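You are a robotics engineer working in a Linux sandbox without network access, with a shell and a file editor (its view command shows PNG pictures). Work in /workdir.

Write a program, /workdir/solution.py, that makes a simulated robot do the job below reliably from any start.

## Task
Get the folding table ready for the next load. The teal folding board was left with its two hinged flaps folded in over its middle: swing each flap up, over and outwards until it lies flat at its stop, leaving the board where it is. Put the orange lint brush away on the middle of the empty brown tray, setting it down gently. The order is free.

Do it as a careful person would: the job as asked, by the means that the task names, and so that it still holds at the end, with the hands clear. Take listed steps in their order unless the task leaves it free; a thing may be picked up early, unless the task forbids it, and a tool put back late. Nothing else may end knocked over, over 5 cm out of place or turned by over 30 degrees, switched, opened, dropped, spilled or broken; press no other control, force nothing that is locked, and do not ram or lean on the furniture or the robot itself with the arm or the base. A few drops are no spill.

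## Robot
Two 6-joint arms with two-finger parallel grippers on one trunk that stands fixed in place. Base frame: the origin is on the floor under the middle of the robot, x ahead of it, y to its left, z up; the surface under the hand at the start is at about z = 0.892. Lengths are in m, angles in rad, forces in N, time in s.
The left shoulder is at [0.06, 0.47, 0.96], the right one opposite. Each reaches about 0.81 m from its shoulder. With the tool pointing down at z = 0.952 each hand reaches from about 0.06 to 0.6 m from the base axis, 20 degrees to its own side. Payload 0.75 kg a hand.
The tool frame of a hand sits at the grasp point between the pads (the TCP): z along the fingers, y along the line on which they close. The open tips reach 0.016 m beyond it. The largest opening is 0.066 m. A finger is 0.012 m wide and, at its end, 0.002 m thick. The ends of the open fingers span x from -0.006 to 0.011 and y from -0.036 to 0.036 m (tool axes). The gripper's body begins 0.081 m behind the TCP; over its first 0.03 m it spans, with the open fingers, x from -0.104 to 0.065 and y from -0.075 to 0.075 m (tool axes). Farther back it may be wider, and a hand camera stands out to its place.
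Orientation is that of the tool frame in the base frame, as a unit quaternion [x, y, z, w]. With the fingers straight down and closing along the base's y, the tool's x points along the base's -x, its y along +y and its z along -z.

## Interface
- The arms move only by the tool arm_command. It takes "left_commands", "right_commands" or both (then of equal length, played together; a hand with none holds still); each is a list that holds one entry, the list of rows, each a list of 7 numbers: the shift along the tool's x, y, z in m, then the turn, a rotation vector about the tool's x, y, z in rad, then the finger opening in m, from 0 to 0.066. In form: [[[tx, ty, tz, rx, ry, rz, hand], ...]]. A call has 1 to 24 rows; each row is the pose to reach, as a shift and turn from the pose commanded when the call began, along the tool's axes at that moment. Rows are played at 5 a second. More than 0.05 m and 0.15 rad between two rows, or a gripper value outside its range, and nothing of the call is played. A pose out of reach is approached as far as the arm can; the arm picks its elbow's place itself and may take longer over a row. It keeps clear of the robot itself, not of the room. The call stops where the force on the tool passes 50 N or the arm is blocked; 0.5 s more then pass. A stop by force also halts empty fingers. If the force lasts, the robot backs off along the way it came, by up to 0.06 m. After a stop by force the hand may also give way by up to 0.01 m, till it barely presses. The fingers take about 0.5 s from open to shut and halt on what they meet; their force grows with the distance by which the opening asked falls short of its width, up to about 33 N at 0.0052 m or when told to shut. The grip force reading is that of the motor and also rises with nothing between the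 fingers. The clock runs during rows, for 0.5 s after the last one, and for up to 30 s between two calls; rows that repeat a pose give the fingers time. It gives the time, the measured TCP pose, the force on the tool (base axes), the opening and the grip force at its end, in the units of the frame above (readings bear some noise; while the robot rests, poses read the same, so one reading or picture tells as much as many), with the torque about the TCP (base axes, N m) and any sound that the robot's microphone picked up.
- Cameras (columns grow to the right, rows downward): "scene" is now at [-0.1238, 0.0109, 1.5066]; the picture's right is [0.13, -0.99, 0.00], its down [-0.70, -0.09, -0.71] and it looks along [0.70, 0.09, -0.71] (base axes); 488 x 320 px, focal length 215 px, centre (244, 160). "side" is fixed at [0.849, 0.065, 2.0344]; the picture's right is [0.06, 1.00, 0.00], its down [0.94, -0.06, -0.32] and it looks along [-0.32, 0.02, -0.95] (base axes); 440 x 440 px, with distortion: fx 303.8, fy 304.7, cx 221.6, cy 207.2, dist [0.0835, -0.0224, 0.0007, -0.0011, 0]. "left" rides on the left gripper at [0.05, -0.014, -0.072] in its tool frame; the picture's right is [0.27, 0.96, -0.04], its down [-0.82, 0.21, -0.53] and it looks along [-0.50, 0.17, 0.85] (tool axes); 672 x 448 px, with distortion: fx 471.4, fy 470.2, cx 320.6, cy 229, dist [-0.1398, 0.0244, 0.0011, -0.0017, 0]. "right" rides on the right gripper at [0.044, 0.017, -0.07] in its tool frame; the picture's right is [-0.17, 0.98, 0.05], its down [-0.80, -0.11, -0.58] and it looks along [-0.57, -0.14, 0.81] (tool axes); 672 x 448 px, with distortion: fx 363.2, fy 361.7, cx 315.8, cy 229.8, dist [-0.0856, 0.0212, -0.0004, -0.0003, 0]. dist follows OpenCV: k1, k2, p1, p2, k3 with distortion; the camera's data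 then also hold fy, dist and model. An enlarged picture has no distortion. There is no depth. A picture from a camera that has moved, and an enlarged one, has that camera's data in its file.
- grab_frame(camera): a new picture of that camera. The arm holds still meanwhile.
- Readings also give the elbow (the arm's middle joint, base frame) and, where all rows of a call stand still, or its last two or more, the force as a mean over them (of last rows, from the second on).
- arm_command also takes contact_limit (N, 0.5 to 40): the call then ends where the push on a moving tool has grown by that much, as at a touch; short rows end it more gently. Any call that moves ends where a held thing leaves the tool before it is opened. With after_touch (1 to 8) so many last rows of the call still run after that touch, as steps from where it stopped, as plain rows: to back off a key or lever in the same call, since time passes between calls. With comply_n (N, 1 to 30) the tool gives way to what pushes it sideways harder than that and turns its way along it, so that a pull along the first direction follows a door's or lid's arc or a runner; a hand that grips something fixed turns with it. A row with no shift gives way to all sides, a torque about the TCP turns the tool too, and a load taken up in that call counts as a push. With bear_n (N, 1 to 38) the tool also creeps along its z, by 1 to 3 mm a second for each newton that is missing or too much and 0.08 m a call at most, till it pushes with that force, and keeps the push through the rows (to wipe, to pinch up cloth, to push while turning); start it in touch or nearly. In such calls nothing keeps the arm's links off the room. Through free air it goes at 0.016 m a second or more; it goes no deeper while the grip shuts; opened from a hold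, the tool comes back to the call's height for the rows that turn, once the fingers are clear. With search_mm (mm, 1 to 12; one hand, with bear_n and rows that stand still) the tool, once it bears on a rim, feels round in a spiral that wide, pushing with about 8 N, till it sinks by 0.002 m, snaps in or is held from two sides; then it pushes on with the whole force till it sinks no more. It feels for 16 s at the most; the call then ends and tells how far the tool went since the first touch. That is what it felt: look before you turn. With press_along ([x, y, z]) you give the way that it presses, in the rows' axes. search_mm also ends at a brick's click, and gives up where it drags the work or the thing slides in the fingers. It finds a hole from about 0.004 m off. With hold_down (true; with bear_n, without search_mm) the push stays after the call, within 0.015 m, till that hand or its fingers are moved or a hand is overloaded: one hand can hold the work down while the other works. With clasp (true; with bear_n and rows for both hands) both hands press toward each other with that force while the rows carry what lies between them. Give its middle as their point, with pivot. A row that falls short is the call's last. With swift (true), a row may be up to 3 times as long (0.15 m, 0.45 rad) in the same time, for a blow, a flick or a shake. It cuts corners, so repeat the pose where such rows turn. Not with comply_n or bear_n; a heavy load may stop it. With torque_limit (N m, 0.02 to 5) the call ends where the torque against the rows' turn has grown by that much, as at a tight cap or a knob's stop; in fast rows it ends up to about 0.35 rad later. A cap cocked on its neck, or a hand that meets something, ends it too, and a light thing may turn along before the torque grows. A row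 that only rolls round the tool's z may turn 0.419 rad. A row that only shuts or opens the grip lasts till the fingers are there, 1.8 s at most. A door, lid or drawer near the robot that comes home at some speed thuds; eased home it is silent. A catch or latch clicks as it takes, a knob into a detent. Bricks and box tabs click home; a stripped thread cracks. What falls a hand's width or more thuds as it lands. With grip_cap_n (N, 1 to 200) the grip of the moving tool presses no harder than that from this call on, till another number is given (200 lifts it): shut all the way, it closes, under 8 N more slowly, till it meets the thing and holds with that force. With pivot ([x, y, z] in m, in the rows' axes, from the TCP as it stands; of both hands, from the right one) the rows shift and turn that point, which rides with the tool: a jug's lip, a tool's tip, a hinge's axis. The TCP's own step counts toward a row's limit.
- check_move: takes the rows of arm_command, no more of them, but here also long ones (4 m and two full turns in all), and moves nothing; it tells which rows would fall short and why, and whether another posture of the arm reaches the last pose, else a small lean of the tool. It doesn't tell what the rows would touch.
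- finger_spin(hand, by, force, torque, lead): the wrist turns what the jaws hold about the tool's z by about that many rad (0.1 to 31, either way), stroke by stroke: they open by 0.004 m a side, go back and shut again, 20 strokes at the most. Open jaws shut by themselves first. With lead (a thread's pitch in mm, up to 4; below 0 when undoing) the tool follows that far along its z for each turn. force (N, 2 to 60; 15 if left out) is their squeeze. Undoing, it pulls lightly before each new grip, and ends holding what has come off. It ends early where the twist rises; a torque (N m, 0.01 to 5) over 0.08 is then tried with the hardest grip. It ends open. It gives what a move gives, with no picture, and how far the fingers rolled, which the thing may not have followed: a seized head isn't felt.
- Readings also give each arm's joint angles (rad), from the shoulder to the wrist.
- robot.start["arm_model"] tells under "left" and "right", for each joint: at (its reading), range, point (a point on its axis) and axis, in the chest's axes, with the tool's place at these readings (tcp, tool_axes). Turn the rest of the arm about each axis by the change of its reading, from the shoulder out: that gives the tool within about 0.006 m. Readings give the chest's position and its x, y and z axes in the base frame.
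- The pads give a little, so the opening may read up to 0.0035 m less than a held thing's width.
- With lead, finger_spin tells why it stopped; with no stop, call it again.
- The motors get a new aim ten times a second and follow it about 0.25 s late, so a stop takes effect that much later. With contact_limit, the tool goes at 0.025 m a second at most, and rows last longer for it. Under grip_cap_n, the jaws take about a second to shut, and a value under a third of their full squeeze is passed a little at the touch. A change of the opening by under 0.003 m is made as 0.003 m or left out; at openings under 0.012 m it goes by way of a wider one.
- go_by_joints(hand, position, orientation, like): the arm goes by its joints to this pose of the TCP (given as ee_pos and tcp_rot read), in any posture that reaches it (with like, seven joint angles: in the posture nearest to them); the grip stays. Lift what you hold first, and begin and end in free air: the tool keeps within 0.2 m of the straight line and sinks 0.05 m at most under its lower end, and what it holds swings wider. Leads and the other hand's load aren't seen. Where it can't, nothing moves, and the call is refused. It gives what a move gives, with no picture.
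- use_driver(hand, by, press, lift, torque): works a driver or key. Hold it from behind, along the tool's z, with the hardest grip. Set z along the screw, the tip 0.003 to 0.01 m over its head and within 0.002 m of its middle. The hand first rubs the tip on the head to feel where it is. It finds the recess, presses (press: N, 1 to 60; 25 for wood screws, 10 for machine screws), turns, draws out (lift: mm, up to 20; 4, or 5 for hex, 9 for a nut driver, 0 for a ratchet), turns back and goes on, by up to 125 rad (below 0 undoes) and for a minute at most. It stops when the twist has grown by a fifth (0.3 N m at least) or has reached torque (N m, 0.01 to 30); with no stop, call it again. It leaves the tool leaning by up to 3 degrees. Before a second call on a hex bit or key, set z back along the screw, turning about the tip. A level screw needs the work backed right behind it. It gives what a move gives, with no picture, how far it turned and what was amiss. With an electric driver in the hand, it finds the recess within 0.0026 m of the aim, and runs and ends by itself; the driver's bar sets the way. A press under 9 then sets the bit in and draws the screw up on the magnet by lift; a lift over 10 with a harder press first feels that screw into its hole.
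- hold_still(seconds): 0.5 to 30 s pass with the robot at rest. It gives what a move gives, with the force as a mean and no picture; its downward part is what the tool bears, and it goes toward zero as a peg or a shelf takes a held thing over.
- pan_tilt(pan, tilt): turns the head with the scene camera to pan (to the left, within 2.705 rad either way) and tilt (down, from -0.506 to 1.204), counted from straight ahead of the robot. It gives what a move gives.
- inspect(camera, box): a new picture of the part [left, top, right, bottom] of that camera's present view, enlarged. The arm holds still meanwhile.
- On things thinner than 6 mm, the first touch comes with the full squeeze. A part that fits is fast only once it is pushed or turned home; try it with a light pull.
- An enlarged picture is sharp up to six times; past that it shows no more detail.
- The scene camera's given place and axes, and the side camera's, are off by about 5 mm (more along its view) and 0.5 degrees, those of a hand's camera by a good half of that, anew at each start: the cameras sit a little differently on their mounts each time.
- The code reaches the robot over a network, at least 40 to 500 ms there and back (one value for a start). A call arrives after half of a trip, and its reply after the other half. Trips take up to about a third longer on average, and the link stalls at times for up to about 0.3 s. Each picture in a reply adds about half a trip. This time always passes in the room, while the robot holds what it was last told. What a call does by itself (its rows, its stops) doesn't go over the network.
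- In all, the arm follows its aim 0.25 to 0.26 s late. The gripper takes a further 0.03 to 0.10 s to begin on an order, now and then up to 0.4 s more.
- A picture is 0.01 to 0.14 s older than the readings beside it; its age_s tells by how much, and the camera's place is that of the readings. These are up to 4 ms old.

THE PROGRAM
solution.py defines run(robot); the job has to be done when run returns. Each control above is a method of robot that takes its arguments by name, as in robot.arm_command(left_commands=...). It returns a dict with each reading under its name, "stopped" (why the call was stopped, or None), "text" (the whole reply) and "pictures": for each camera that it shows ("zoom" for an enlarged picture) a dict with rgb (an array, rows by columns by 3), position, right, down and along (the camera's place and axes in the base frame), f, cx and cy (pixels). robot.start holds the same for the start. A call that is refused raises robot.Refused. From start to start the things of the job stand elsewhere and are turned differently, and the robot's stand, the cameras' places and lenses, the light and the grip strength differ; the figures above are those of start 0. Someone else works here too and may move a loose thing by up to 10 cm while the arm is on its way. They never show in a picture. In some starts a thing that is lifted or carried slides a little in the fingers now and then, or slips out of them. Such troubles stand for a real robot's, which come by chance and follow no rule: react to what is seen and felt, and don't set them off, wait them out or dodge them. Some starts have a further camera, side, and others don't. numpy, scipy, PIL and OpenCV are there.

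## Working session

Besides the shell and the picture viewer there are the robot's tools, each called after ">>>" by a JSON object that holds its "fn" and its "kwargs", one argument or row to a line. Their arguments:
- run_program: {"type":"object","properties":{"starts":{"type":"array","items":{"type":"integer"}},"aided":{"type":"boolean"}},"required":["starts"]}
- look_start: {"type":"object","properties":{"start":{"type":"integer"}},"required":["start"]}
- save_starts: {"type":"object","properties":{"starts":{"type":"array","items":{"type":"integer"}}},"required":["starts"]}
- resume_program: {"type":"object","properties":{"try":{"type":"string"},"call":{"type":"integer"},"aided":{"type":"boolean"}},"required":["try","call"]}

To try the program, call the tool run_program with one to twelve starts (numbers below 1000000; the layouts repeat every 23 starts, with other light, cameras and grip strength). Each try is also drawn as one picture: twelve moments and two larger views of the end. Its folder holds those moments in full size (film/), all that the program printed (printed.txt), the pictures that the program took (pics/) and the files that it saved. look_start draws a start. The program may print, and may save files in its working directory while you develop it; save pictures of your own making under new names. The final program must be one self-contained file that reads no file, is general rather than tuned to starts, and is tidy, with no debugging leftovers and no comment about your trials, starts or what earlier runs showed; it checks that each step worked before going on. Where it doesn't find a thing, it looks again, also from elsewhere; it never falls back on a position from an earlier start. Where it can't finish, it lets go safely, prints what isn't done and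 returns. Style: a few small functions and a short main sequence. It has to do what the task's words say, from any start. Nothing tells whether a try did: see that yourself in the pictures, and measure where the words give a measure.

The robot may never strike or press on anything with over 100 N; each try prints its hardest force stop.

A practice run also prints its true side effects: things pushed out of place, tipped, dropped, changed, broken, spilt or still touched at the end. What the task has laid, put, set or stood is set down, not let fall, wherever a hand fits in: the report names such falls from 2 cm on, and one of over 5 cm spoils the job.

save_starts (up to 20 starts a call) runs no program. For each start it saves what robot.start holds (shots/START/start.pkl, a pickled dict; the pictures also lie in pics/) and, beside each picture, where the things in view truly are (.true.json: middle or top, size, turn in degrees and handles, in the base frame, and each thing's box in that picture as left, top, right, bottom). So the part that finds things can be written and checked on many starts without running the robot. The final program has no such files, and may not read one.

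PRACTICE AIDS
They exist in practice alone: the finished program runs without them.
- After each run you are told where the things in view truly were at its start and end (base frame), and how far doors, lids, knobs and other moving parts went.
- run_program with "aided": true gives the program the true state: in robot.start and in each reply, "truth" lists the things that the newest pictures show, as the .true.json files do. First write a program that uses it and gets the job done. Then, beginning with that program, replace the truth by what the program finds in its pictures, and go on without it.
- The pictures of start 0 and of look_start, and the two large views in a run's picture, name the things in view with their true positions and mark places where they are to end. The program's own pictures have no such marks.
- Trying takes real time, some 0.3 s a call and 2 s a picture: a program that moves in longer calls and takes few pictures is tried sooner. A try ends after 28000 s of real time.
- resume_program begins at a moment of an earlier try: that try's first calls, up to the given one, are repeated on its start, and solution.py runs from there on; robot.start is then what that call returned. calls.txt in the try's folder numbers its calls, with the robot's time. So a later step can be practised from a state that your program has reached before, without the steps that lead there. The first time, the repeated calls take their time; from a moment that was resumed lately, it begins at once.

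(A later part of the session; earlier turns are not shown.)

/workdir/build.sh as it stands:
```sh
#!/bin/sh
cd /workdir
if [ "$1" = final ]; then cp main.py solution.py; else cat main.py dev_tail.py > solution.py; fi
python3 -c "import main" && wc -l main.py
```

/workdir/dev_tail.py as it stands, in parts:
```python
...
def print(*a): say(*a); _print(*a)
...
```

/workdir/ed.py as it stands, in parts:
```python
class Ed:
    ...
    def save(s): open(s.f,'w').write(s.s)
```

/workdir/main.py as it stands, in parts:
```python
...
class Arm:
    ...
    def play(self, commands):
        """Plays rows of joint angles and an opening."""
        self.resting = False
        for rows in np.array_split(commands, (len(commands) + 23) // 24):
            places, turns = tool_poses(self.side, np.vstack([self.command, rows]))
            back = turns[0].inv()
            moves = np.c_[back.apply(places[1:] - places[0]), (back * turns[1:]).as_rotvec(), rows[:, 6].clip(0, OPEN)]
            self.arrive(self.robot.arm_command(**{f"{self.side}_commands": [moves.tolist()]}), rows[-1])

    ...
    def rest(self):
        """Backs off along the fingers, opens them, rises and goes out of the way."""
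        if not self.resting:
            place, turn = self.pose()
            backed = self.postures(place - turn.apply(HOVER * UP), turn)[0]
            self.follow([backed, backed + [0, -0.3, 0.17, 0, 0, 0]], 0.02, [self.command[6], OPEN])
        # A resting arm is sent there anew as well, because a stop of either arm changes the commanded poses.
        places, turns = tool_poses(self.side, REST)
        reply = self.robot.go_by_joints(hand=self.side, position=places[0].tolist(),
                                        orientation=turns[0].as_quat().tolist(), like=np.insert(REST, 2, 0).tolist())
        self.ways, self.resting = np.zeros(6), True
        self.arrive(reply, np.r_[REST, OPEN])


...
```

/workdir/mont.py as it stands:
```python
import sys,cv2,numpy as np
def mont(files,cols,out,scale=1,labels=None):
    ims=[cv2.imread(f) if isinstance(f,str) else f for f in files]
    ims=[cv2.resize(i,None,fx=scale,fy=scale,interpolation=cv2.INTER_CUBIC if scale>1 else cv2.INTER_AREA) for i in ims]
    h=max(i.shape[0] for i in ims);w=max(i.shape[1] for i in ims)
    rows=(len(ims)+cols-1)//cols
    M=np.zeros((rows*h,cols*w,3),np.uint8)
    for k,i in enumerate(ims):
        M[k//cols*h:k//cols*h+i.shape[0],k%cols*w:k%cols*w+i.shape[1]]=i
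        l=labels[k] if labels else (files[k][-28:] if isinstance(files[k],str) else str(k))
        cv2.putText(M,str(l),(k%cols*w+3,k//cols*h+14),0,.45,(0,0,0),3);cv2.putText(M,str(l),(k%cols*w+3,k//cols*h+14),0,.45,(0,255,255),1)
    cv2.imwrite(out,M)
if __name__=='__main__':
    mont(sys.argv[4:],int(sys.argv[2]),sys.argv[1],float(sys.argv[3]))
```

>>> {"fn": "run_program", "kwargs": {
  "starts": [834820,73519,395802,611447,208336,947713,156290,729054,483671,320965,865128,590842]
}}

```text
start 834820: the program ran to its end; ended at 313 s after 144 calls; force stops 0; side effects: none; picture: runs/048_start834820/film.png
truly, at the start (base frame, m): folding board right flap middle [0.765, 0.163, 0.871], turned to 140.8 degrees (shut 0.0, open 160.0); folding board left flap middle [0.76, 0.222, 0.856], turned to 160.0 degrees (shut 0.0, open 160.0); lint brush middle [0.408, 0.037, 0.837], turned -159.0 degrees; amenity tray middle [0.369, -0.138, 0.827], turned -80.0 degrees; sock pair middle [0.385, 0.323, 0.829]; sock pair middle [0.378, 0.463, 0.829]; room key card middle [0.615, -0.123, 0.821], turned -57.0 degrees; room key card middle [0.553, -0.253, 0.821], turned -20.0 degrees
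truly, at the end (base frame, m): folding board right flap middle [0.779, 0.061, 0.824], turned to -0.0 degrees (shut 0.0, open 160.0); folding board left flap middle [0.753, 0.322, 0.824], turned to -0.0 degrees (shut 0.0, open 160.0); lint brush middle [0.373, -0.135, 0.84], turned 100.0 degrees; amenity tray middle [0.369, -0.138, 0.827], turned -80.0 degrees; sock pair middle [0.378, 0.463, 0.829]; sock pair middle [0.378, 0.322, 0.829]
truly, parts that move: folding board right flap turns from 0 (shut) to 160 (open) degrees: 140.8 at the start, -0 to 140.8 on the way, -0 at the end; folding board left flap turns from 0 (shut) to 160 (open) degrees: 160 at the start, -0 to 160 on the way, -0 at the end
Trouble: the right arm fell short (stopped in row 1 (right hand): the held thing left the tool; the commanded pose is now the measured one).

start 73519: the program ran to its end; ended at 267 s after 135 calls; force stops 0; side effects: none; picture: runs/048_start73519/film.png
truly, at the start (base frame, m): folding board right flap middle [0.827, 0.079, 0.932], turned to 140.8 degrees (shut 0.0, open 160.0); folding board left flap middle [0.828, 0.142, 0.916], turned to 160.0 degrees (shut 0.0, open 160.0); lint brush middle [0.513, 0.011, 0.895], turned -137.0 degrees; amenity tray middle [0.447, -0.231, 0.884], turned -88.0 degrees; sock pair middle [0.436, 0.289, 0.887]; sock pair middle [0.443, 0.439, 0.887]; room key card middle [0.573, -0.162, 0.878], turned -83.0 degrees
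truly, at the end (base frame, m): folding board right flap middle [0.826, -0.023, 0.881], turned to -0.0 degrees (shut 0.0, open 160.0); folding board left flap middle [0.832, 0.255, 0.881], turned to -0.0 degrees (shut 0.0, open 160.0); lint brush middle [0.452, -0.229, 0.898], turned 92.0 degrees; amenity tray middle [0.447, -0.231, 0.884], turned -88.0 degrees; sock pair middle [0.443, 0.439, 0.887]; sock pair middle [0.436, 0.289, 0.887]
truly, parts that move: folding board right flap turns from 0 (shut) to 160 (open) degrees: 140.8 at the start, -0 to 140.8 on the way, -0 at the end; folding board left flap turns from 0 (shut) to 160 (open) degrees: 160 at the start, -0 to 160 on the way, -0 at the end

start 395802: the program ran to its end; ended at 267 s after 123 calls; force stops 0; side effects: none; picture: runs/048_start395802/film.png
truly, at the start (base frame, m): folding board right flap middle [0.81, 0.075, 0.858], turned to 140.8 degrees (shut 0.0, open 160.0); folding board left flap middle [0.814, 0.14, 0.841], turned to 160.0 degrees (shut 0.0, open 160.0); lint brush middle [0.508, -0.003, 0.82], turned 177.0 degrees; amenity tray middle [0.368, -0.271, 0.809], turned 68.0 degrees; sock pair middle [0.463, 0.284, 0.811]; room key card middle [0.542, -0.144, 0.803], turned -164.0 degrees; sock pair middle [0.475, 0.42, 0.811]
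truly, at the end (base frame, m): folding board right flap middle [0.815, -0.044, 0.806], turned to -0.0 degrees (shut 0.0, open 160.0); folding board left flap middle [0.82, 0.242, 0.806], turned to -0.0 degrees (shut 0.0, open 160.0); lint brush middle [0.371, -0.27, 0.824], turned -112.0 degrees; amenity tray middle [0.366, -0.266, 0.809], turned 69.0 degrees
truly, parts that move: folding board right flap turns from 0 (shut) to 160 (open) degrees: 140.8 at the start, -0 to 140.8 on the way, -0 at the end; folding board left flap turns from 0 (shut) to 160 (open) degrees: 160 at the start, -0 to 160 on the way, -0 at the end

start 611447: the program ran to its end; ended at 228 s after 120 calls; force stops 0; side effects: none; picture: runs/048_start611447/film.png
truly, at the start (base frame, m): folding board right flap middle [0.796, 0.099, 0.948], turned to 140.8 degrees (shut 0.0, open 160.0); folding board left flap middle [0.794, 0.167, 0.93], turned to 160.0 degrees (shut 0.0, open 160.0); lint brush middle [0.345, -0.009, 0.907], turned 109.0 degrees; amenity tray middle [0.348, -0.297, 0.896], turned 27.0 degrees; sock pair middle [0.392, 0.296, 0.899]; room key card middle [0.524, -0.205, 0.889], turned -145.0 degrees; sock pair middle [0.392, 0.448, 0.899]; room key card middle [0.575, -0.289, 0.889], turned -51.0 degrees; dosing cup middle [0.651, -0.149, 0.923], turned 41.0 degrees
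truly, at the end (base frame, m): folding board right flap middle [0.804, -0.012, 0.893], turned to -0.0 degrees (shut 0.0, open 160.0); folding board left flap middle [0.796, 0.29, 0.893], turned to -0.0 degrees (shut 0.0, open 160.0); lint brush middle [0.353, -0.296, 0.911], turned -153.0 degrees; amenity tray middle [0.348, -0.296, 0.896], turned 27.0 degrees; sock pair middle [0.392, 0.448, 0.899]; sock pair middle [0.387, 0.294, 0.899]; face cloth middle [0.425, 0.711, 0.892], its own corners [[0.587, 0.592, 0.892], [0.549, 0.858, 0.892], [0.277, 0.824, 0.894], [0.316, 0.558, 0.892]], 100% lying open
truly, parts that move: folding board right flap turns from 0 (shut) to 160 (open) degrees: 140.8 at the start, -0 to 140.8 on the way, -0 at the end; folding board left flap turns from 0 (shut) to 160 (open) degrees: 160 at the start, -0 to 160 on the way, -0 at the end

start 208336: the program ran to its end; ended at 271 s after 143 calls; force stops 0; side effects: none; picture: runs/048_start208336/film.png
truly, at the start (base frame, m): folding board right flap middle [0.805, 0.154, 0.865], turned to 140.8 degrees (shut 0.0, open 160.0); folding board left flap middle [0.797, 0.217, 0.849], turned to 160.0 degrees (shut 0.0, open 160.0); lint brush middle [0.461, 0.042, 0.829], turned -86.0 degrees; amenity tray middle [0.501, -0.253, 0.818], turned -16.0 degrees; sock pair middle [0.418, 0.3, 0.819]; sock pair middle [0.405, 0.439, 0.819]; room key card middle [0.592, -0.114, 0.811], turned -131.0 degrees
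truly, at the end (base frame, m): folding board right flap middle [0.823, 0.047, 0.814], turned to -0.0 degrees (shut 0.0, open 160.0); folding board left flap middle [0.784, 0.324, 0.814], turned to -0.0 degrees (shut 0.0, open 160.0); lint brush middle [0.506, -0.263, 0.833], turned 168.0 degrees; amenity tray middle [0.502, -0.265, 0.818], turned -12.0 degrees; sock pair middle [0.405, 0.439, 0.819]
truly, parts that move: folding board right flap turns from 0 (shut) to 160 (open) degrees: 140.8 at the start, -0 to 140.8 on the way, -0 at the end; folding board left flap turns from 0 (shut) to 160 (open) degrees: 160 at the start, -0 to 160 on the way, -0 at the end

start 947713: the program ran to its end; ended at 305 s after 151 calls; force stops 0; side effects: none; picture: runs/048_start947713/film.png
truly, at the start (base frame, m): folding board right flap middle [0.824, -0.016, 0.984], turned to 140.8 degrees (shut 0.0, open 160.0); folding board left flap middle [0.828, 0.054, 0.966], turned to 160.0 degrees (shut 0.0, open 160.0); lint brush middle [0.479, -0.045, 0.942], turned -55.0 degrees; amenity tray middle [0.411, -0.365, 0.931], turned -92.0 degrees; sock pair middle [0.423, 0.219, 0.933]; room key card middle [0.552, -0.231, 0.924], turned -60.0 degrees; sock pair middle [0.436, 0.375, 0.933]; room key card middle [0.564, -0.382, 0.924], turned -126.0 degrees; dosing cup middle [0.697, -0.228, 0.964], turned 111.0 degrees
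truly, at the end (base frame, m): folding board right flap middle [0.822, -0.131, 0.927], turned to -0.0 degrees (shut 0.0, open 160.0); folding board left flap middle [0.836, 0.179, 0.927], turned to -0.0 degrees (shut 0.0, open 160.0); lint brush middle [0.417, -0.362, 0.946], turned -92.0 degrees; amenity tray middle [0.412, -0.364, 0.931], turned -92.0 degrees; sock pair middle [0.436, 0.375, 0.933]; face cloth middle [0.49, 0.644, 0.926], its own corners [[0.648, 0.508, 0.926], [0.629, 0.785, 0.926], [0.347, 0.772, 0.928], [0.365, 0.494, 0.926]], 100% lying open; sock pair middle [0.416, 0.217, 0.933]; room key card middle [0.564, -0.382, 0.924], turned -126.0 degrees; laundry token middle [0.587, -0.585, 0.929], turned 179.0 degrees; dollar coin middle [0.58, -0.621, 0.929], turned 122.0 degrees
truly, parts that move: folding board right flap turns from 0 (shut) to 160 (open) degrees: 140.8 at the start, -0 to 140.8 on the way, -0 at the end; folding board left flap turns from 0 (shut) to 160 (open) degrees: 160 at the start, -0 to 160 on the way, -0 at the end
Trouble: the brush is no longer where it was.

start 156290: the program ran to its end; ended at 247 s after 119 calls; force stops 0; side effects: none; picture: runs/048_start156290/film.png
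truly, at the start (base frame, m): folding board right flap middle [0.846, 0.353, 0.971], turned to 140.8 degrees (shut 0.0, open 160.0); folding board left flap middle [0.838, 0.426, 0.952], turned to 160.0 degrees (shut 0.0, open 160.0); lint brush middle [0.345, 0.308, 0.928], turned 165.0 degrees; amenity tray middle [0.518, 0.067, 0.916], turned -71.0 degrees; sock pair middle [0.414, 0.523, 0.918]; sock pair middle [0.401, 0.679, 0.918]
truly, at the end (base frame, m): folding board right flap middle [0.862, 0.232, 0.912], turned to -0.0 degrees (shut 0.0, open 160.0); folding board left flap middle [0.823, 0.556, 0.912], turned to -0.0 degrees (shut 0.0, open 160.0); lint brush middle [0.503, 0.08, 0.932], turned 116.0 degrees; amenity tray middle [0.503, 0.078, 0.916], turned -66.0 degrees; sock pair middle [0.392, 0.517, 0.918]; sock pair middle [0.401, 0.679, 0.918]
truly, parts that move: folding board right flap turns from 0 (shut) to 160 (open) degrees: 140.8 at the start, -0 to 140.8 on the way, -0 at the end; folding board left flap turns from 0 (shut) to 160 (open) degrees: 160 at the start, -0 to 160 on the way, -0 at the end

start 729054: the program ran to its end; ended at 263 s after 133 calls; force stops 0; side effects: none; picture: runs/048_start729054/film.png
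truly, at the start (base frame, m): folding board right flap middle [0.839, 0.339, 0.948], turned to 140.8 degrees (shut 0.0, open 160.0); folding board left flap middle [0.837, 0.404, 0.931], turned to 160.0 degrees (shut 0.0, open 160.0); lint brush middle [0.512, 0.216, 0.911], turned -95.0 degrees; amenity tray middle [0.409, -0.02, 0.899], turned 145.0 degrees; sock pair middle [0.435, 0.536, 0.901]; sock pair middle [0.436, 0.688, 0.901]; laundry token middle [0.64, -0.359, 0.897], turned 103.0 degrees
truly, at the end (base frame, m): folding board right flap middle [0.845, 0.228, 0.895], turned to -0.0 degrees (shut 0.0, open 160.0); folding board left flap middle [0.832, 0.519, 0.895], turned to -0.0 degrees (shut 0.0, open 160.0); lint brush middle [0.403, -0.022, 0.916], turned -35.0 degrees; amenity tray middle [0.409, -0.02, 0.899], turned 145.0 degrees; sock pair middle [0.429, 0.536, 0.901]; sock pair middle [0.436, 0.688, 0.901]
truly, parts that move: folding board right flap turns from 0 (shut) to 160 (open) degrees: 140.8 at the start, -0 to 140.8 on the way, -0 at the end; folding board left flap turns from 0 (shut) to 160 (open) degrees: 160 at the start, -0 to 160 on the way, -0 at the end

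start 483671: the program ran to its end; ended at 277 s after 148 calls; force stops 0; side effects: none; picture: runs/048_start483671/film.png
truly, at the start (base frame, m): folding board right flap middle [0.792, -0.038, 0.867], turned to 140.8 degrees (shut 0.0, open 160.0); folding board left flap middle [0.798, 0.024, 0.851], turned to 160.0 degrees (shut 0.0, open 160.0); lint brush middle [0.5, -0.053, 0.831], turned -88.0 degrees; amenity tray middle [0.366, -0.297, 0.82], turned 42.0 degrees; sock pair middle [0.452, 0.186, 0.821]; sock pair middle [0.47, 0.322, 0.821]; room key card middle [0.594, -0.206, 0.813], turned -80.0 degrees
truly, at the end (base frame, m): folding board right flap middle [0.785, -0.139, 0.816], turned to -0.0 degrees (shut 0.0, open 160.0); folding board left flap middle [0.815, 0.137, 0.816], turned to -0.0 degrees (shut 0.0, open 160.0); lint brush middle [0.369, -0.299, 0.834], turned 41.0 degrees; amenity tray middle [0.366, -0.297, 0.82], turned 42.0 degrees
truly, parts that move: folding board right flap turns from 0 (shut) to 160 (open) degrees: 140.8 at the start, -0 to 140.8 on the way, -0 at the end; folding board left flap turns from 0 (shut) to 160 (open) degrees: 160 at the start, -0 to 160 on the way, -0 at the end
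Trouble: the brush is no longer where it was.

start 320965: the program ran to its end; ended at 267 s after 143 calls; force stops 0; side effects: none; picture: runs/048_start320965/film.png
truly, at the start (base frame, m): folding board right flap middle [0.839, 0.339, 0.948], turned to 140.8 degrees (shut 0.0, open 160.0); folding board left flap middle [0.837, 0.404, 0.931], turned to 160.0 degrees (shut 0.0, open 160.0); lint brush middle [0.512, 0.216, 0.911], turned -95.0 degrees; amenity tray middle [0.409, -0.02, 0.899], turned 145.0 degrees; sock pair middle [0.435, 0.536, 0.901]; laundry token middle [0.64, -0.359, 0.897], turned 103.0 degrees; sock pair middle [0.436, 0.688, 0.901]
truly, at the end (base frame, m): folding board right flap middle [0.842, 0.232, 0.895], turned to -0.0 degrees (shut 0.0, open 160.0); folding board left flap middle [0.834, 0.522, 0.895], turned to -0.0 degrees (shut 0.0, open 160.0); lint brush middle [0.402, -0.022, 0.916], turned 145.0 degrees; amenity tray middle [0.41, -0.021, 0.899], turned 145.0 degrees; sock pair middle [0.432, 0.536, 0.901]; sock pair middle [0.436, 0.688, 0.901]
truly, parts that move: folding board right flap turns from 0 (shut) to 160 (open) degrees: 140.8 at the start, -0 to 140.8 on the way, -0 at the end; folding board left flap turns from 0 (shut) to 160 (open) degrees: 160 at the start, -0 to 160 on the way, -0 at the end
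Trouble: the brush is no longer where it was.

start 865128: the program ran to its end; ended at 388 s after 190 calls; force stops 0; side effects: none; picture: runs/048_start865128/film.png
truly, at the start (base frame, m): folding board right flap middle [0.835, -0.374, 0.97], turned to 140.8 degrees (shut 0.0, open 160.0); folding board left flap middle [0.838, -0.302, 0.952], turned to 160.0 degrees (shut 0.0, open 160.0); lint brush middle [0.49, -0.473, 0.928], turned -168.0 degrees; amenity tray middle [0.356, -0.79, 0.916], turned 134.0 degrees; sock pair middle [0.437, -0.142, 0.918]; face cloth middle [0.501, 0.279, 0.911], its own corners [[0.658, 0.145, 0.911], [0.638, 0.42, 0.911], [0.358, 0.405, 0.913], [0.378, 0.13, 0.911]], 100% lying open
truly, at the end (base frame, m): folding board right flap middle [0.806, -0.468, 0.912], turned to -0.0 degrees (shut 0.0, open 160.0); folding board left flap middle [0.812, -0.151, 0.922], turned to 8.5 degrees (shut 0.0, open 160.0); lint brush middle [0.357, -0.799, 0.933], turned 134.0 degrees; amenity tray middle [0.356, -0.79, 0.916], turned 134.0 degrees; face cloth middle [0.501, 0.279, 0.911], its own corners [[0.658, 0.145, 0.911], [0.638, 0.42, 0.911], [0.358, 0.405, 0.913], [0.378, 0.13, 0.911]], 100% lying open
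truly, parts that move: folding board right flap turns from 0 (shut) to 160 (open) degrees: 140.8 at the start, -0 to 140.8 on the way, -0 at the end; folding board left flap turns from 0 (shut) to 160 (open) degrees: 160 at the start, 5.2 to 160 on the way, 8.5 at the end
Trouble: the brush is no longer where it was.
Not done: the flaps of the folding board do not both lie flat.

start 590842: the program ran to its end; ended at 270 s after 133 calls; force stops 0; side effects: none; picture: runs/048_start590842/film.png
truly, at the start (base frame, m): folding board right flap middle [0.81, 0.075, 0.858], turned to 140.8 degrees (shut 0.0, open 160.0); folding board left flap middle [0.814, 0.139, 0.841], turned to 160.0 degrees (shut 0.0, open 160.0); lint brush middle [0.508, -0.003, 0.82], turned 177.0 degrees; amenity tray middle [0.368, -0.271, 0.809], turned 68.0 degrees; sock pair middle [0.463, 0.284, 0.811]; room key card middle [0.542, -0.144, 0.803], turned -164.0 degrees; sock pair middle [0.475, 0.42, 0.811]
truly, at the end (base frame, m): folding board right flap middle [0.805, -0.029, 0.806], turned to -0.0 degrees (shut 0.0, open 160.0); folding board left flap middle [0.821, 0.256, 0.806], turned to -0.0 degrees (shut 0.0, open 160.0); lint brush middle [0.37, -0.273, 0.824], turned -112.0 degrees; amenity tray middle [0.368, -0.271, 0.809], turned 68.0 degrees
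truly, parts that move: folding board right flap turns from 0 (shut) to 160 (open) degrees: 140.8 at the start, -0 to 140.8 on the way, -0 at the end; folding board left flap turns from 0 (shut) to 160 (open) degrees: 160 at the start, -0 to 160 on the way, -0 at the end
```

View /workdir/runs/048_start865128/film.png

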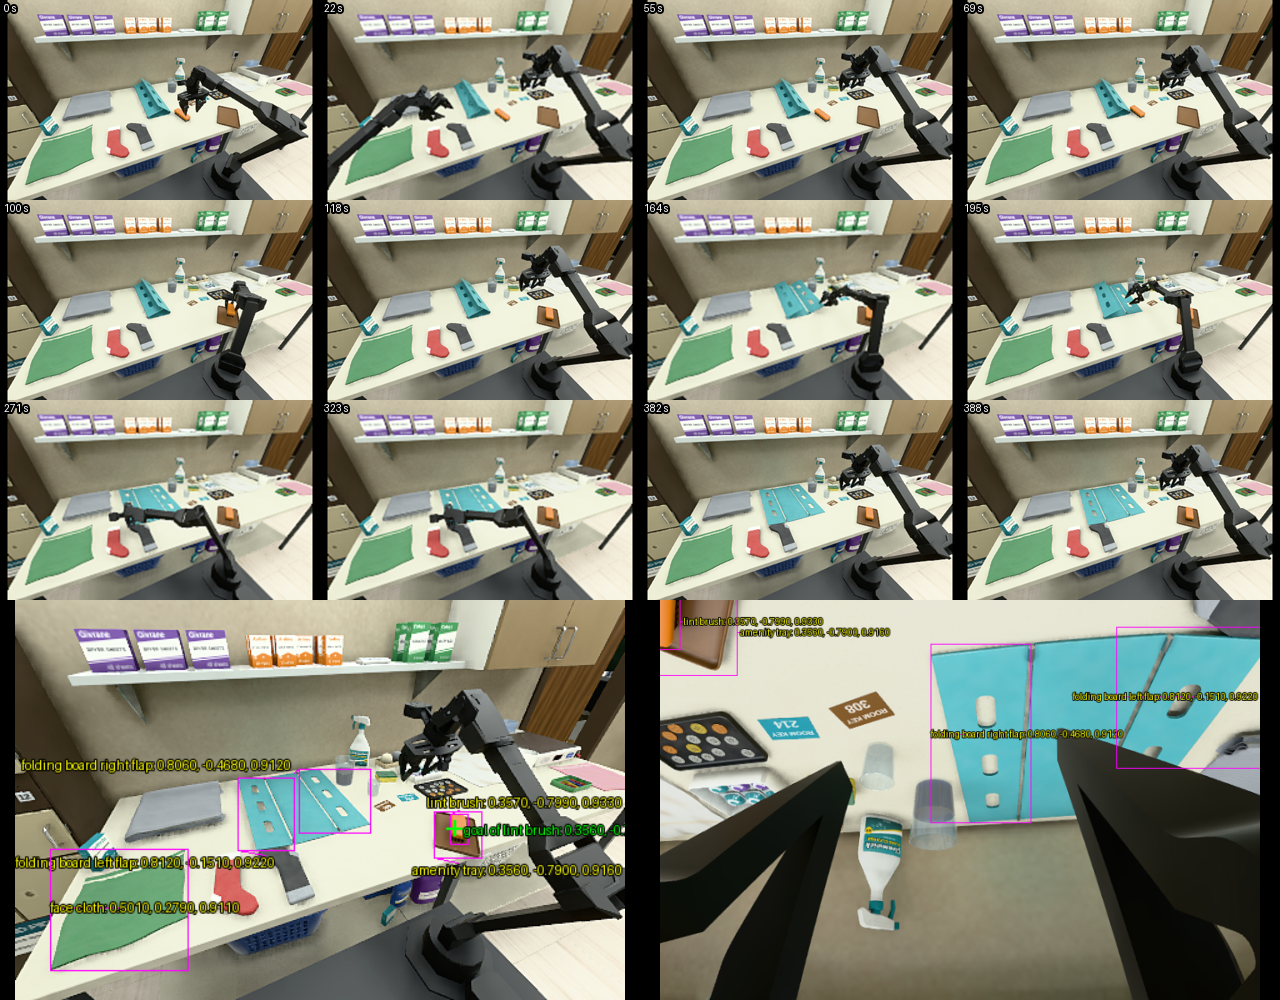

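```bash
cd /workdir && ls runs/048_start865128/pics | grep -v json | tr '\n' ' '; echo; sed -n 85,190p runs/048_start865128/calls.txt | tr '\n' ';' | sed 's/arm_command/A/g; s/go_by_joints/J/g; s/ s / /g'; python3 -c "print(865128 % 23, 897 % 23)"; for d in runs/*; do s=${d##*start}; [ $((s % 23)) = $((865128 % 23)) ] && echo -n "$d "; done
```

```text
000_left.png 000_right.png 000_scene.png 000_side.png 006_scene.png 007_zoom.png 008_zoom.png 013_left.png 015_left.png 018_left.png 023_right.png 026_right.png 029_right.png 035_scene.png 036_zoom.png 037_scene.png 038_zoom.png 042_right.png 047_scene.png 048_zoom.png 049_scene.png 050_zoom.png 054_right.png 056_right.png 064_right.png 066_right.png 069_right.png 071_scene.png 072_zoom.png 073_right.png 085_scene.png 086_zoom.png 087_scene.png 088_zoom.png 091_scene.png 092_zoom.png 093_zoom.png 096_scene.png 097_zoom.png 102_scene.png 103_zoom.png 118_scene.png 119_zoom.png 124_scene.png 125_zoom.png 140_scene.png 141_zoom.png 152_scene.png 153_zoom.png 164_scene.png 165_zoom.png 176_scene.png 177_zoom.png 188_scene.png 189_zoom.png 200_scene.png 201_zoom.png 212_scene.png 213_zoom.png 214_scene.png 215_zoom.png 
85 143.7 grab_frame;86 144.6 inspect;87 148.2 A;88 150.4 A;89 153.6 A;90 156.6 A;91 160.3 A;92 164.3 A;93 167.4 A;94 171.6 A;95 172.6 J;96 175.6 A;97 177.7 J;98 177.9 grab_frame;99 179.1 inspect;100 190.0 A;101 193.3 A;102 194.9 A;103 195.2 grab_frame;104 196.0 inspect;105 199.2 A;106 201.1 A;107 204.5 A;108 208.6 A;109 212.0 A;110 215.2 A;111 218.3 A;112 221.6 A;113 225.1 A;114 226.1 J;115 228.8 A;116 230.7 J;117 231.0 grab_frame;118 232.1 inspect;119 239.2 A;120 243.8 A;121 246.0 A;122 247.2 A;123 248.3 A;124 249.5 A;125 250.5 J;126 253.5 A;127 255.4 J;128 255.7 grab_frame;129 256.9 inspect;130 264.3 A;131 268.9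 A;132 271.1 A;133 272.5 A;134 273.7 A;135 274.9 A;136 275.8 J;137 278.8 A;138 280.8 J;139 281.0 grab_frame;140 282.3 inspect;141 289.8 A;142 294.4 A;143 296.8 A;144 298.0 A;145 299.2 A;146 300.4 A;147 301.4 J;148 304.2 A;149 306.1 J;150 306.4 grab_frame;151 307.8 inspect;152 315.3 A;153 319.9 A;154 322.0 A;155 323.2 A;156 324.4 A;157 325.6 A;158 326.6 J;159 329.3 A;160 331.3 J;161 331.6 grab_frame;162 332.6 inspect;163 339.7 A;164 344.3 A;165 346.5 A;166 347.7 A;167 348.9 A;168 350.1 A;169 351.1 J;170 353.9 A;171 355.8 J;172 356.1 grab_frame;173 357.2 inspect;174 364.7 A;175 369.4 A;176 371.8 A;177 373.2 A;178 374.8 A;179 376.0 A;180 377.0 J;181 379.8 A;182 381.8 J;183 382.0 grab_frame;184 382.5 inspect;185 383.0 grab_frame;186 383.9 inspect;187 385.3 J;188 386.3 J;189 387.3 J;190 388.3 J;6 0
runs/006_start6 runs/009_start6 runs/013_start6 runs/019_start29 runs/022_start52 runs/027_start75 runs/034_start903 runs/041_start268853 runs/048_start865128 
```

```bash
cd /workdir && python3 - <<'EOF'
from PIL import Image, ImageDraw
N = ['008', '103', '119', '125', '141', '201']
W, H = 600, 480
M = Image.new('RGB', (3 * W, 2 * H))
for i, s in enumerate(N):
    im = Image.open(f'runs/048_start865128/pics/{s}_zoom.png').convert('RGB'); im.thumbnail((W, H))
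    ImageDraw.Draw(im).text((4, 4), s, fill=(255, 255, 0))
    M.paste(im, (i % 3 * W, i // 3 * H))
M.save('v/z865128.png')
EOF
cat jumps.py | head -40; cat sm.py; cat rv.py; cat pic.py
```

```text
import pickle,glob,numpy as np
from multiprocessing import Pool
def f(d):
    try: L=pickle.load(open(d,'rb'))
    except Exception: return None
    last={};o=[];n=0;hands=None;sw=0
    try:
      for k,kw,r in L:
        if not(isinstance(r,dict) and 'truth' in r): continue
        n+=k!='start'
        if 'left_ee_pos' in r: hands=[(np.array(r[s+'_ee_pos']),r[s+'_gripper_width']) for s in('left','right')]
        for t in r['truth']:
            nm=t['name']
            if nm in('lint brush','amenity tray','dosing cup'): c=np.array(t['centre'])
            elif 'flap' in nm: c=np.array(t['pivot']);sw+=t['now']<1
            else: continue
            h=min(hands,key=lambda h:np.linalg.norm(h[0]-c))
            if nm in last:
                c0,y0,h0=last[nm];m=np.linalg.norm((c-c0)[:2])
                if m>(0.012 if 'flap' in nm else 0.045) and (nm!='lint brush' or np.linalg.norm(h0[0]-c0)>0.09):
                    o.append('%s[%d] %s %.0fmm %.0fdeg hand %.0f>%.0f'%(d[5:-8],n,nm.split()[-2],m*1e3,(t.get('yaw',0)-y0+180)%360-180,np.linalg.norm(h0[0]-c0)*1e3,np.linalg.norm(h[0]-c0)*1e3))
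            last[nm]=(c,t.get('yaw',0),h)
    except Exception: return None
    return sw>0,o
if __name__=='__main__':
    R=[r for r in Pool(4).map(f,sorted(glob.glob('runs/01[4-9]*/log.pkl')+glob.glob('runs/0[23]*/log.pkl'))) if r]
    print(sum(r[0] for r in R));print(*[l for r in R for l in r[1]],sep='\n')
import pickle,sys,glob,re,numpy as np,truth
from main import *
np.set_printoptions(precision=0,suppress=True,linewidth=200)
for d in sorted(sum([glob.glob('runs/%s*'%a) for a in sys.argv[1:]],[]),key=lambda d:(d[:8],int(d.split('start')[1]))):
    L=pickle.load(open(d+'/log.pkl','rb'));first={};last={};F=0
    for k,kw,r in L:
        if isinstance(r,dict):
            for t in r.get('truth',[]):
                key=t['name']
                if key in('sock pair','room key card','laundry token'):
                    c=[k for k in first if k.startswith(key) and np.linalg.norm(np.subtract(last[k]['centre'],t['centre']))<0.04];key=c[0] if c else key+str(len(first))
                first.setdefault(key,t);last[key]=t
            if k=='arm_command': F=max(F,*[np.linalg.norm(r[s+'_wrist_force']) for s in SIDES])
    txt=open(d+'/dev.txt').read();o=d[5:]+' F%.0f cal %s'%(F,re.findall(r'CAL.*?share (\S+)',txt))
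    if first:
        (a,b,u,*_),(A,B,U,*_)=truth.board(first),truth.board(last)
        o+=' board %s %.1fdeg brush %s'%(((A+B-a-b)/2*1e3)[:2],np.degrees(np.cross(u,U)[2]),(np.subtract(last['lint brush']['centre'],last['amenity tray']['centre'])*1e3)[:2])
        for k in first:
            if 'flap' in k or 'brush' in k or 'token' in k or 'coin' in k or 'board' in k: continue
            m=np.linalg.norm(np.subtract(last[k]['centre'],first[k]['centre']))*1e3;y=(last[k].get('yaw',0)-first[k].get('yaw',0)+180)%360-180
            if m>2.5 or abs(y)>2: o+=' %s:%.0fmm/%.0f'%(k.split()[-1] if 'sock' not in k else 'sock',m,y)
    sh=[(m,float(s)) for m,s in re.findall(r'match (\w+) .*share (\S+)',txt) if float(s)<0.8]
    print(o,'|',' '.join(f[0]+':'+p for f,p in re.findall(r'PLAN swing (\w+) (\S+)',txt)),'|',' '.join(g+s[0] for g,s in re.findall(r'PLAN grasp (\w).*?\] \S+ (\w+)',txt)),'| fails',txt.count('match failed'),sh[:4] or '')
"""replay helpers: all (View, match result) of a run"""
import pickle,sys,cv2,numpy as np
from main import *
from mont import mont
def views(run):
    L=pickle.load(open('runs/%s/log.pkl'%run,'rb'))
    class R: start=L[0][2]
    w=Workplace(R);n=0;V={};M={};T={};last={}
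    for k,kw,r in L:
        if k in('arm_command','grab_frame','inspect','go_by_joints','pan_tilt','hold_still'):
            n+=1
            for t in r.get('truth',[]): last[t['name']]=t
        if k=='cal': w.errors=kw
        if k=='match': M.setdefault(n,[]).append((Thing(**kw[3]),Thing(**r)))
        if k in('grab_frame','inspect'):
            setattr(R,k,staticmethod(lambda **kw:r));V[n]=w.view(kw['camera'],kw.get('box'));V[n].zoom=k=='inspect';V[n].rgb=list(r['pictures'].values())[0]['rgb'];T[n]=dict(last)
        elif k in('arm_command','go_by_joints'):
            for a in w.arms.values(): a.read(r)
    return V,M,T
def draw(v,thing,slack=0.05):
    im=v.rgb[:,:,::-1].copy()
    try: rays=outline_near(v,thing,slack)
    except Failed: return im
    px=cv2.projectPoints(np.c_[rays,np.ones(len(rays))],np.zeros(3),np.zeros(3),v.lens,v.distortion)[0][:,0]
    for p,m in zip(px,v.misses(thing.parts(),rays)): cv2.circle(im,tuple(np.int32(p).tolist()),2,(0,160,0) if abs(m)<1 else (0,200,255) if abs(m)<3 else (255,0,255),-1)
    return im
if __name__=='__main__':
    ims=[];lab=[]
    for a in sys.argv[3:]:
        run,ns=a.split(':');V,M,T=views(run)
        for n in ns.split(','):
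            m=n.endswith('m');n=int(n.rstrip('m'));v=V[n]
            ims.append(draw(v,M[n][-1][1]) if n in M else v.rgb[:,:,::-1]);lab.append(run[4:]+':%d'%n)
            if m: ims.append(np.uint8(np.dstack([v.masks['robot']|v.masks['board'],v.masks['tray']|v.masks['board'],v.masks['brush']]))*255);lab.append('')
    mont(ims,int(sys.argv[2]),'v/p.png',float(sys.argv[1]),lab)
import pickle,sys,cv2,numpy as np
from mont import mont
# pic.py run scale cols n1 n2 ...
L=pickle.load(open('runs/%s/log.pkl'%sys.argv[1],'rb'));n=0;I={}
for k,kw,r in L:
    if k in('arm_command','grab_frame','inspect','go_by_joints','pan_tilt','hold_still'):
        n+=1
        if r.get('pictures'): I[n]=list(r['pictures'].values())[0]['rgb'][:,:,::-1]
N=[int(a) for a in sys.argv[4:]]
mont([I[n] for n in N],int(sys.argv[3]),'v/p.png',float(sys.argv[2]),N)
```

View /workdir/v/z865128.png

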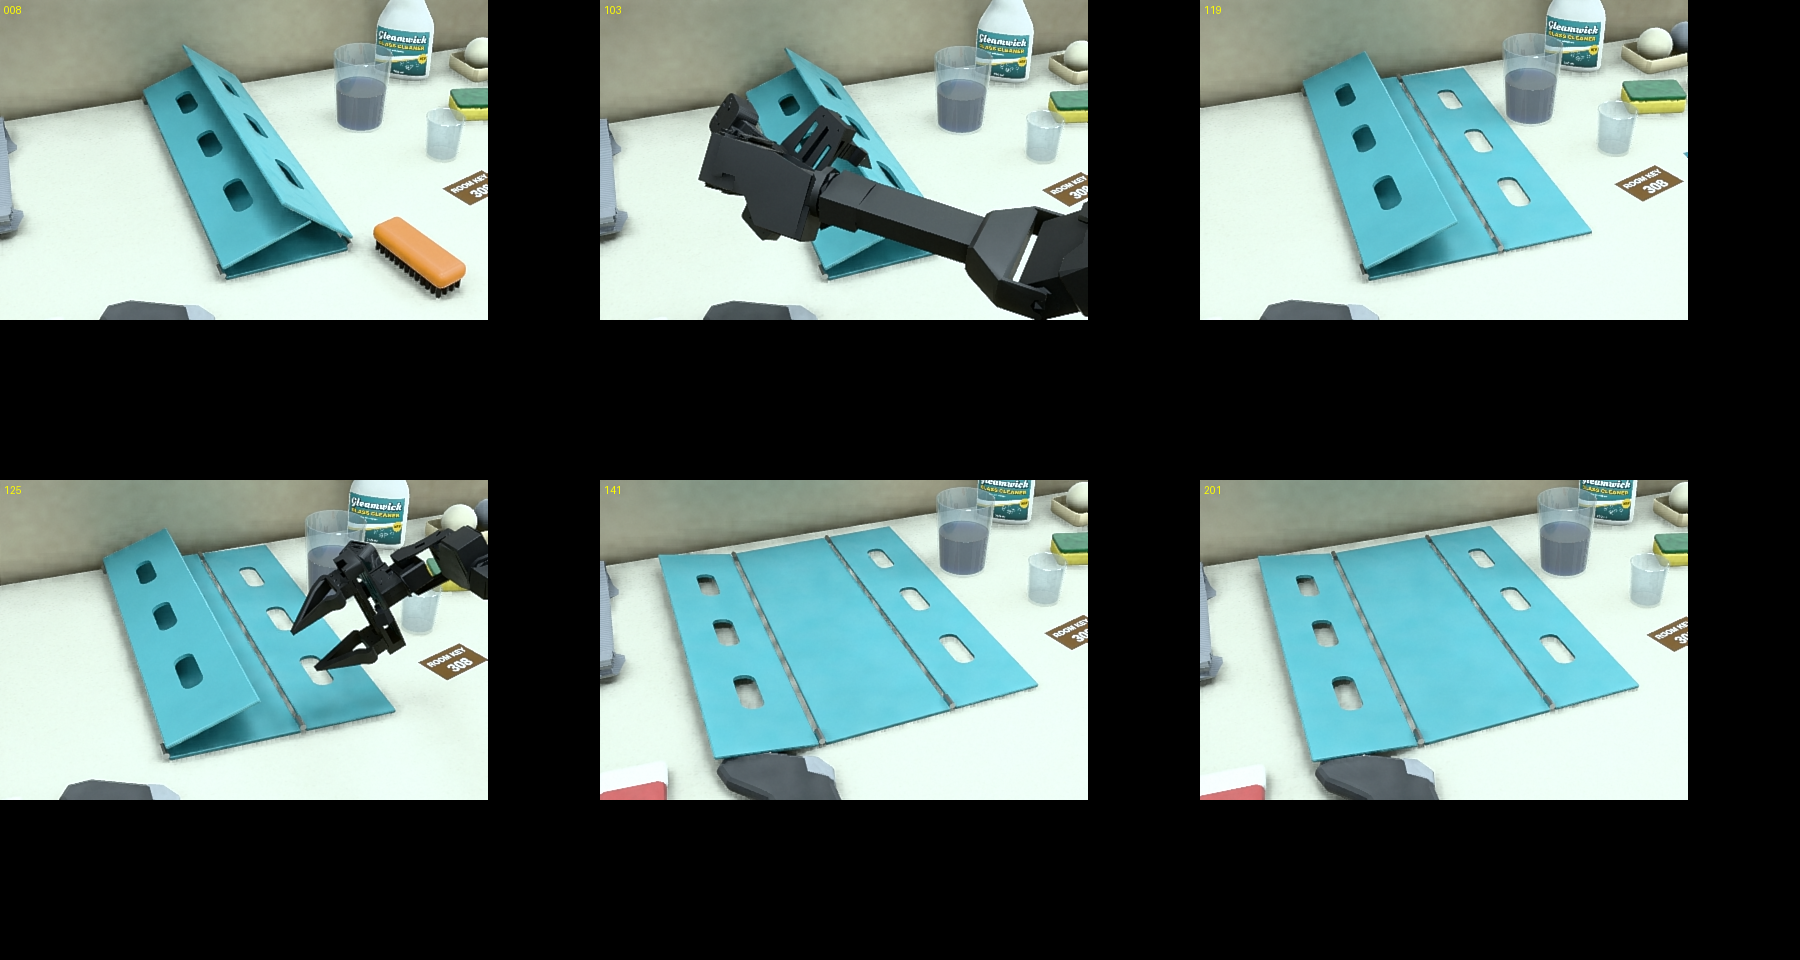

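```bash
cd /workdir && ./build.sh && for r in 019_start29 022_start52 027_start75 034_start903; do python3 sm.py $r; done
```

```text
954 main.py
019_start29 F33 cal ['0.98'] board [4. 4.] -1.0deg brush [-1. -4.] sock:27mm/0 beaker:5mm/-2 | r:r+1/e:3.9 l:r-1/E:7.3 | tr | fails 1 
022_start52 F34 cal ['0.98'] board [0. 0.] 0.3deg brush [-2.  7.] sock:19mm/0 beaker:6mm/-3 | r:r+1/e:7.7 l:r-1/e:9.2 | tr | fails 1 
027_start75 F34 cal ['0.97'] board [2. 3.] -0.6deg brush [-2. -5.] sock:21mm/0 beaker:4mm/-1 | r:r+1/e:3.8 l:r-1/e:5.8 | tr tr | fails 1 
034_start903 F34 cal ['0.98'] board [0. 1.] 0.3deg brush [ 2. -2.] sock:19mm/0 beaker:6mm/-3 | r:r+1/e:3.8 l:r-1/e:5.6 | tr tr | fails 1 
```

>>> {"fn": "run_program", "kwargs": {
  "starts": [865128],
  "aided": true
}}

```text
start 865128: the program ran to its end; ended at 384 s after 192 calls; force stops 0; side effects: none; picture: runs/049_start865128/film.png
truly, at the start (base frame, m): folding board right flap middle [0.835, -0.374, 0.97], turned to 140.8 degrees (shut 0.0, open 160.0); folding board left flap middle [0.838, -0.302, 0.952], turned to 160.0 degrees (shut 0.0, open 160.0); lint brush middle [0.49, -0.473, 0.928], turned -168.0 degrees; amenity tray middle [0.356, -0.79, 0.916], turned 134.0 degrees; sock pair middle [0.437, -0.142, 0.918]; face cloth middle [0.501, 0.279, 0.911], its own corners [[0.658, 0.145, 0.911], [0.638, 0.42, 0.911], [0.358, 0.405, 0.913], [0.378, 0.13, 0.911]], 100% lying open
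truly, at the end (base frame, m): folding board right flap middle [0.802, -0.467, 0.912], turned to -0.0 degrees (shut 0.0, open 160.0); folding board left flap middle [0.806, -0.15, 0.924], turned to 10.2 degrees (shut 0.0, open 160.0); lint brush middle [0.357, -0.797, 0.933], turned 134.0 degrees; amenity tray middle [0.356, -0.79, 0.916], turned 134.0 degrees; face cloth middle [0.501, 0.279, 0.911], its own corners [[0.658, 0.145, 0.911], [0.638, 0.42, 0.911], [0.358, 0.405, 0.913], [0.378, 0.13, 0.911]], 100% lying open
truly, parts that move: folding board right flap turns from 0 (shut) to 160 (open) degrees: 140.8 at the start, -0 to 140.8 on the way, -0 at the end; folding board left flap turns from 0 (shut) to 160 (open) degrees: 160 at the start, 6.8 to 160 on the way, 10.2 at the end
Trouble: the brush is no longer where it was.
   [96] t=169.3 arm_command ['heard: thud']
Not done: the flaps of the folding board do not both lie flat.
```

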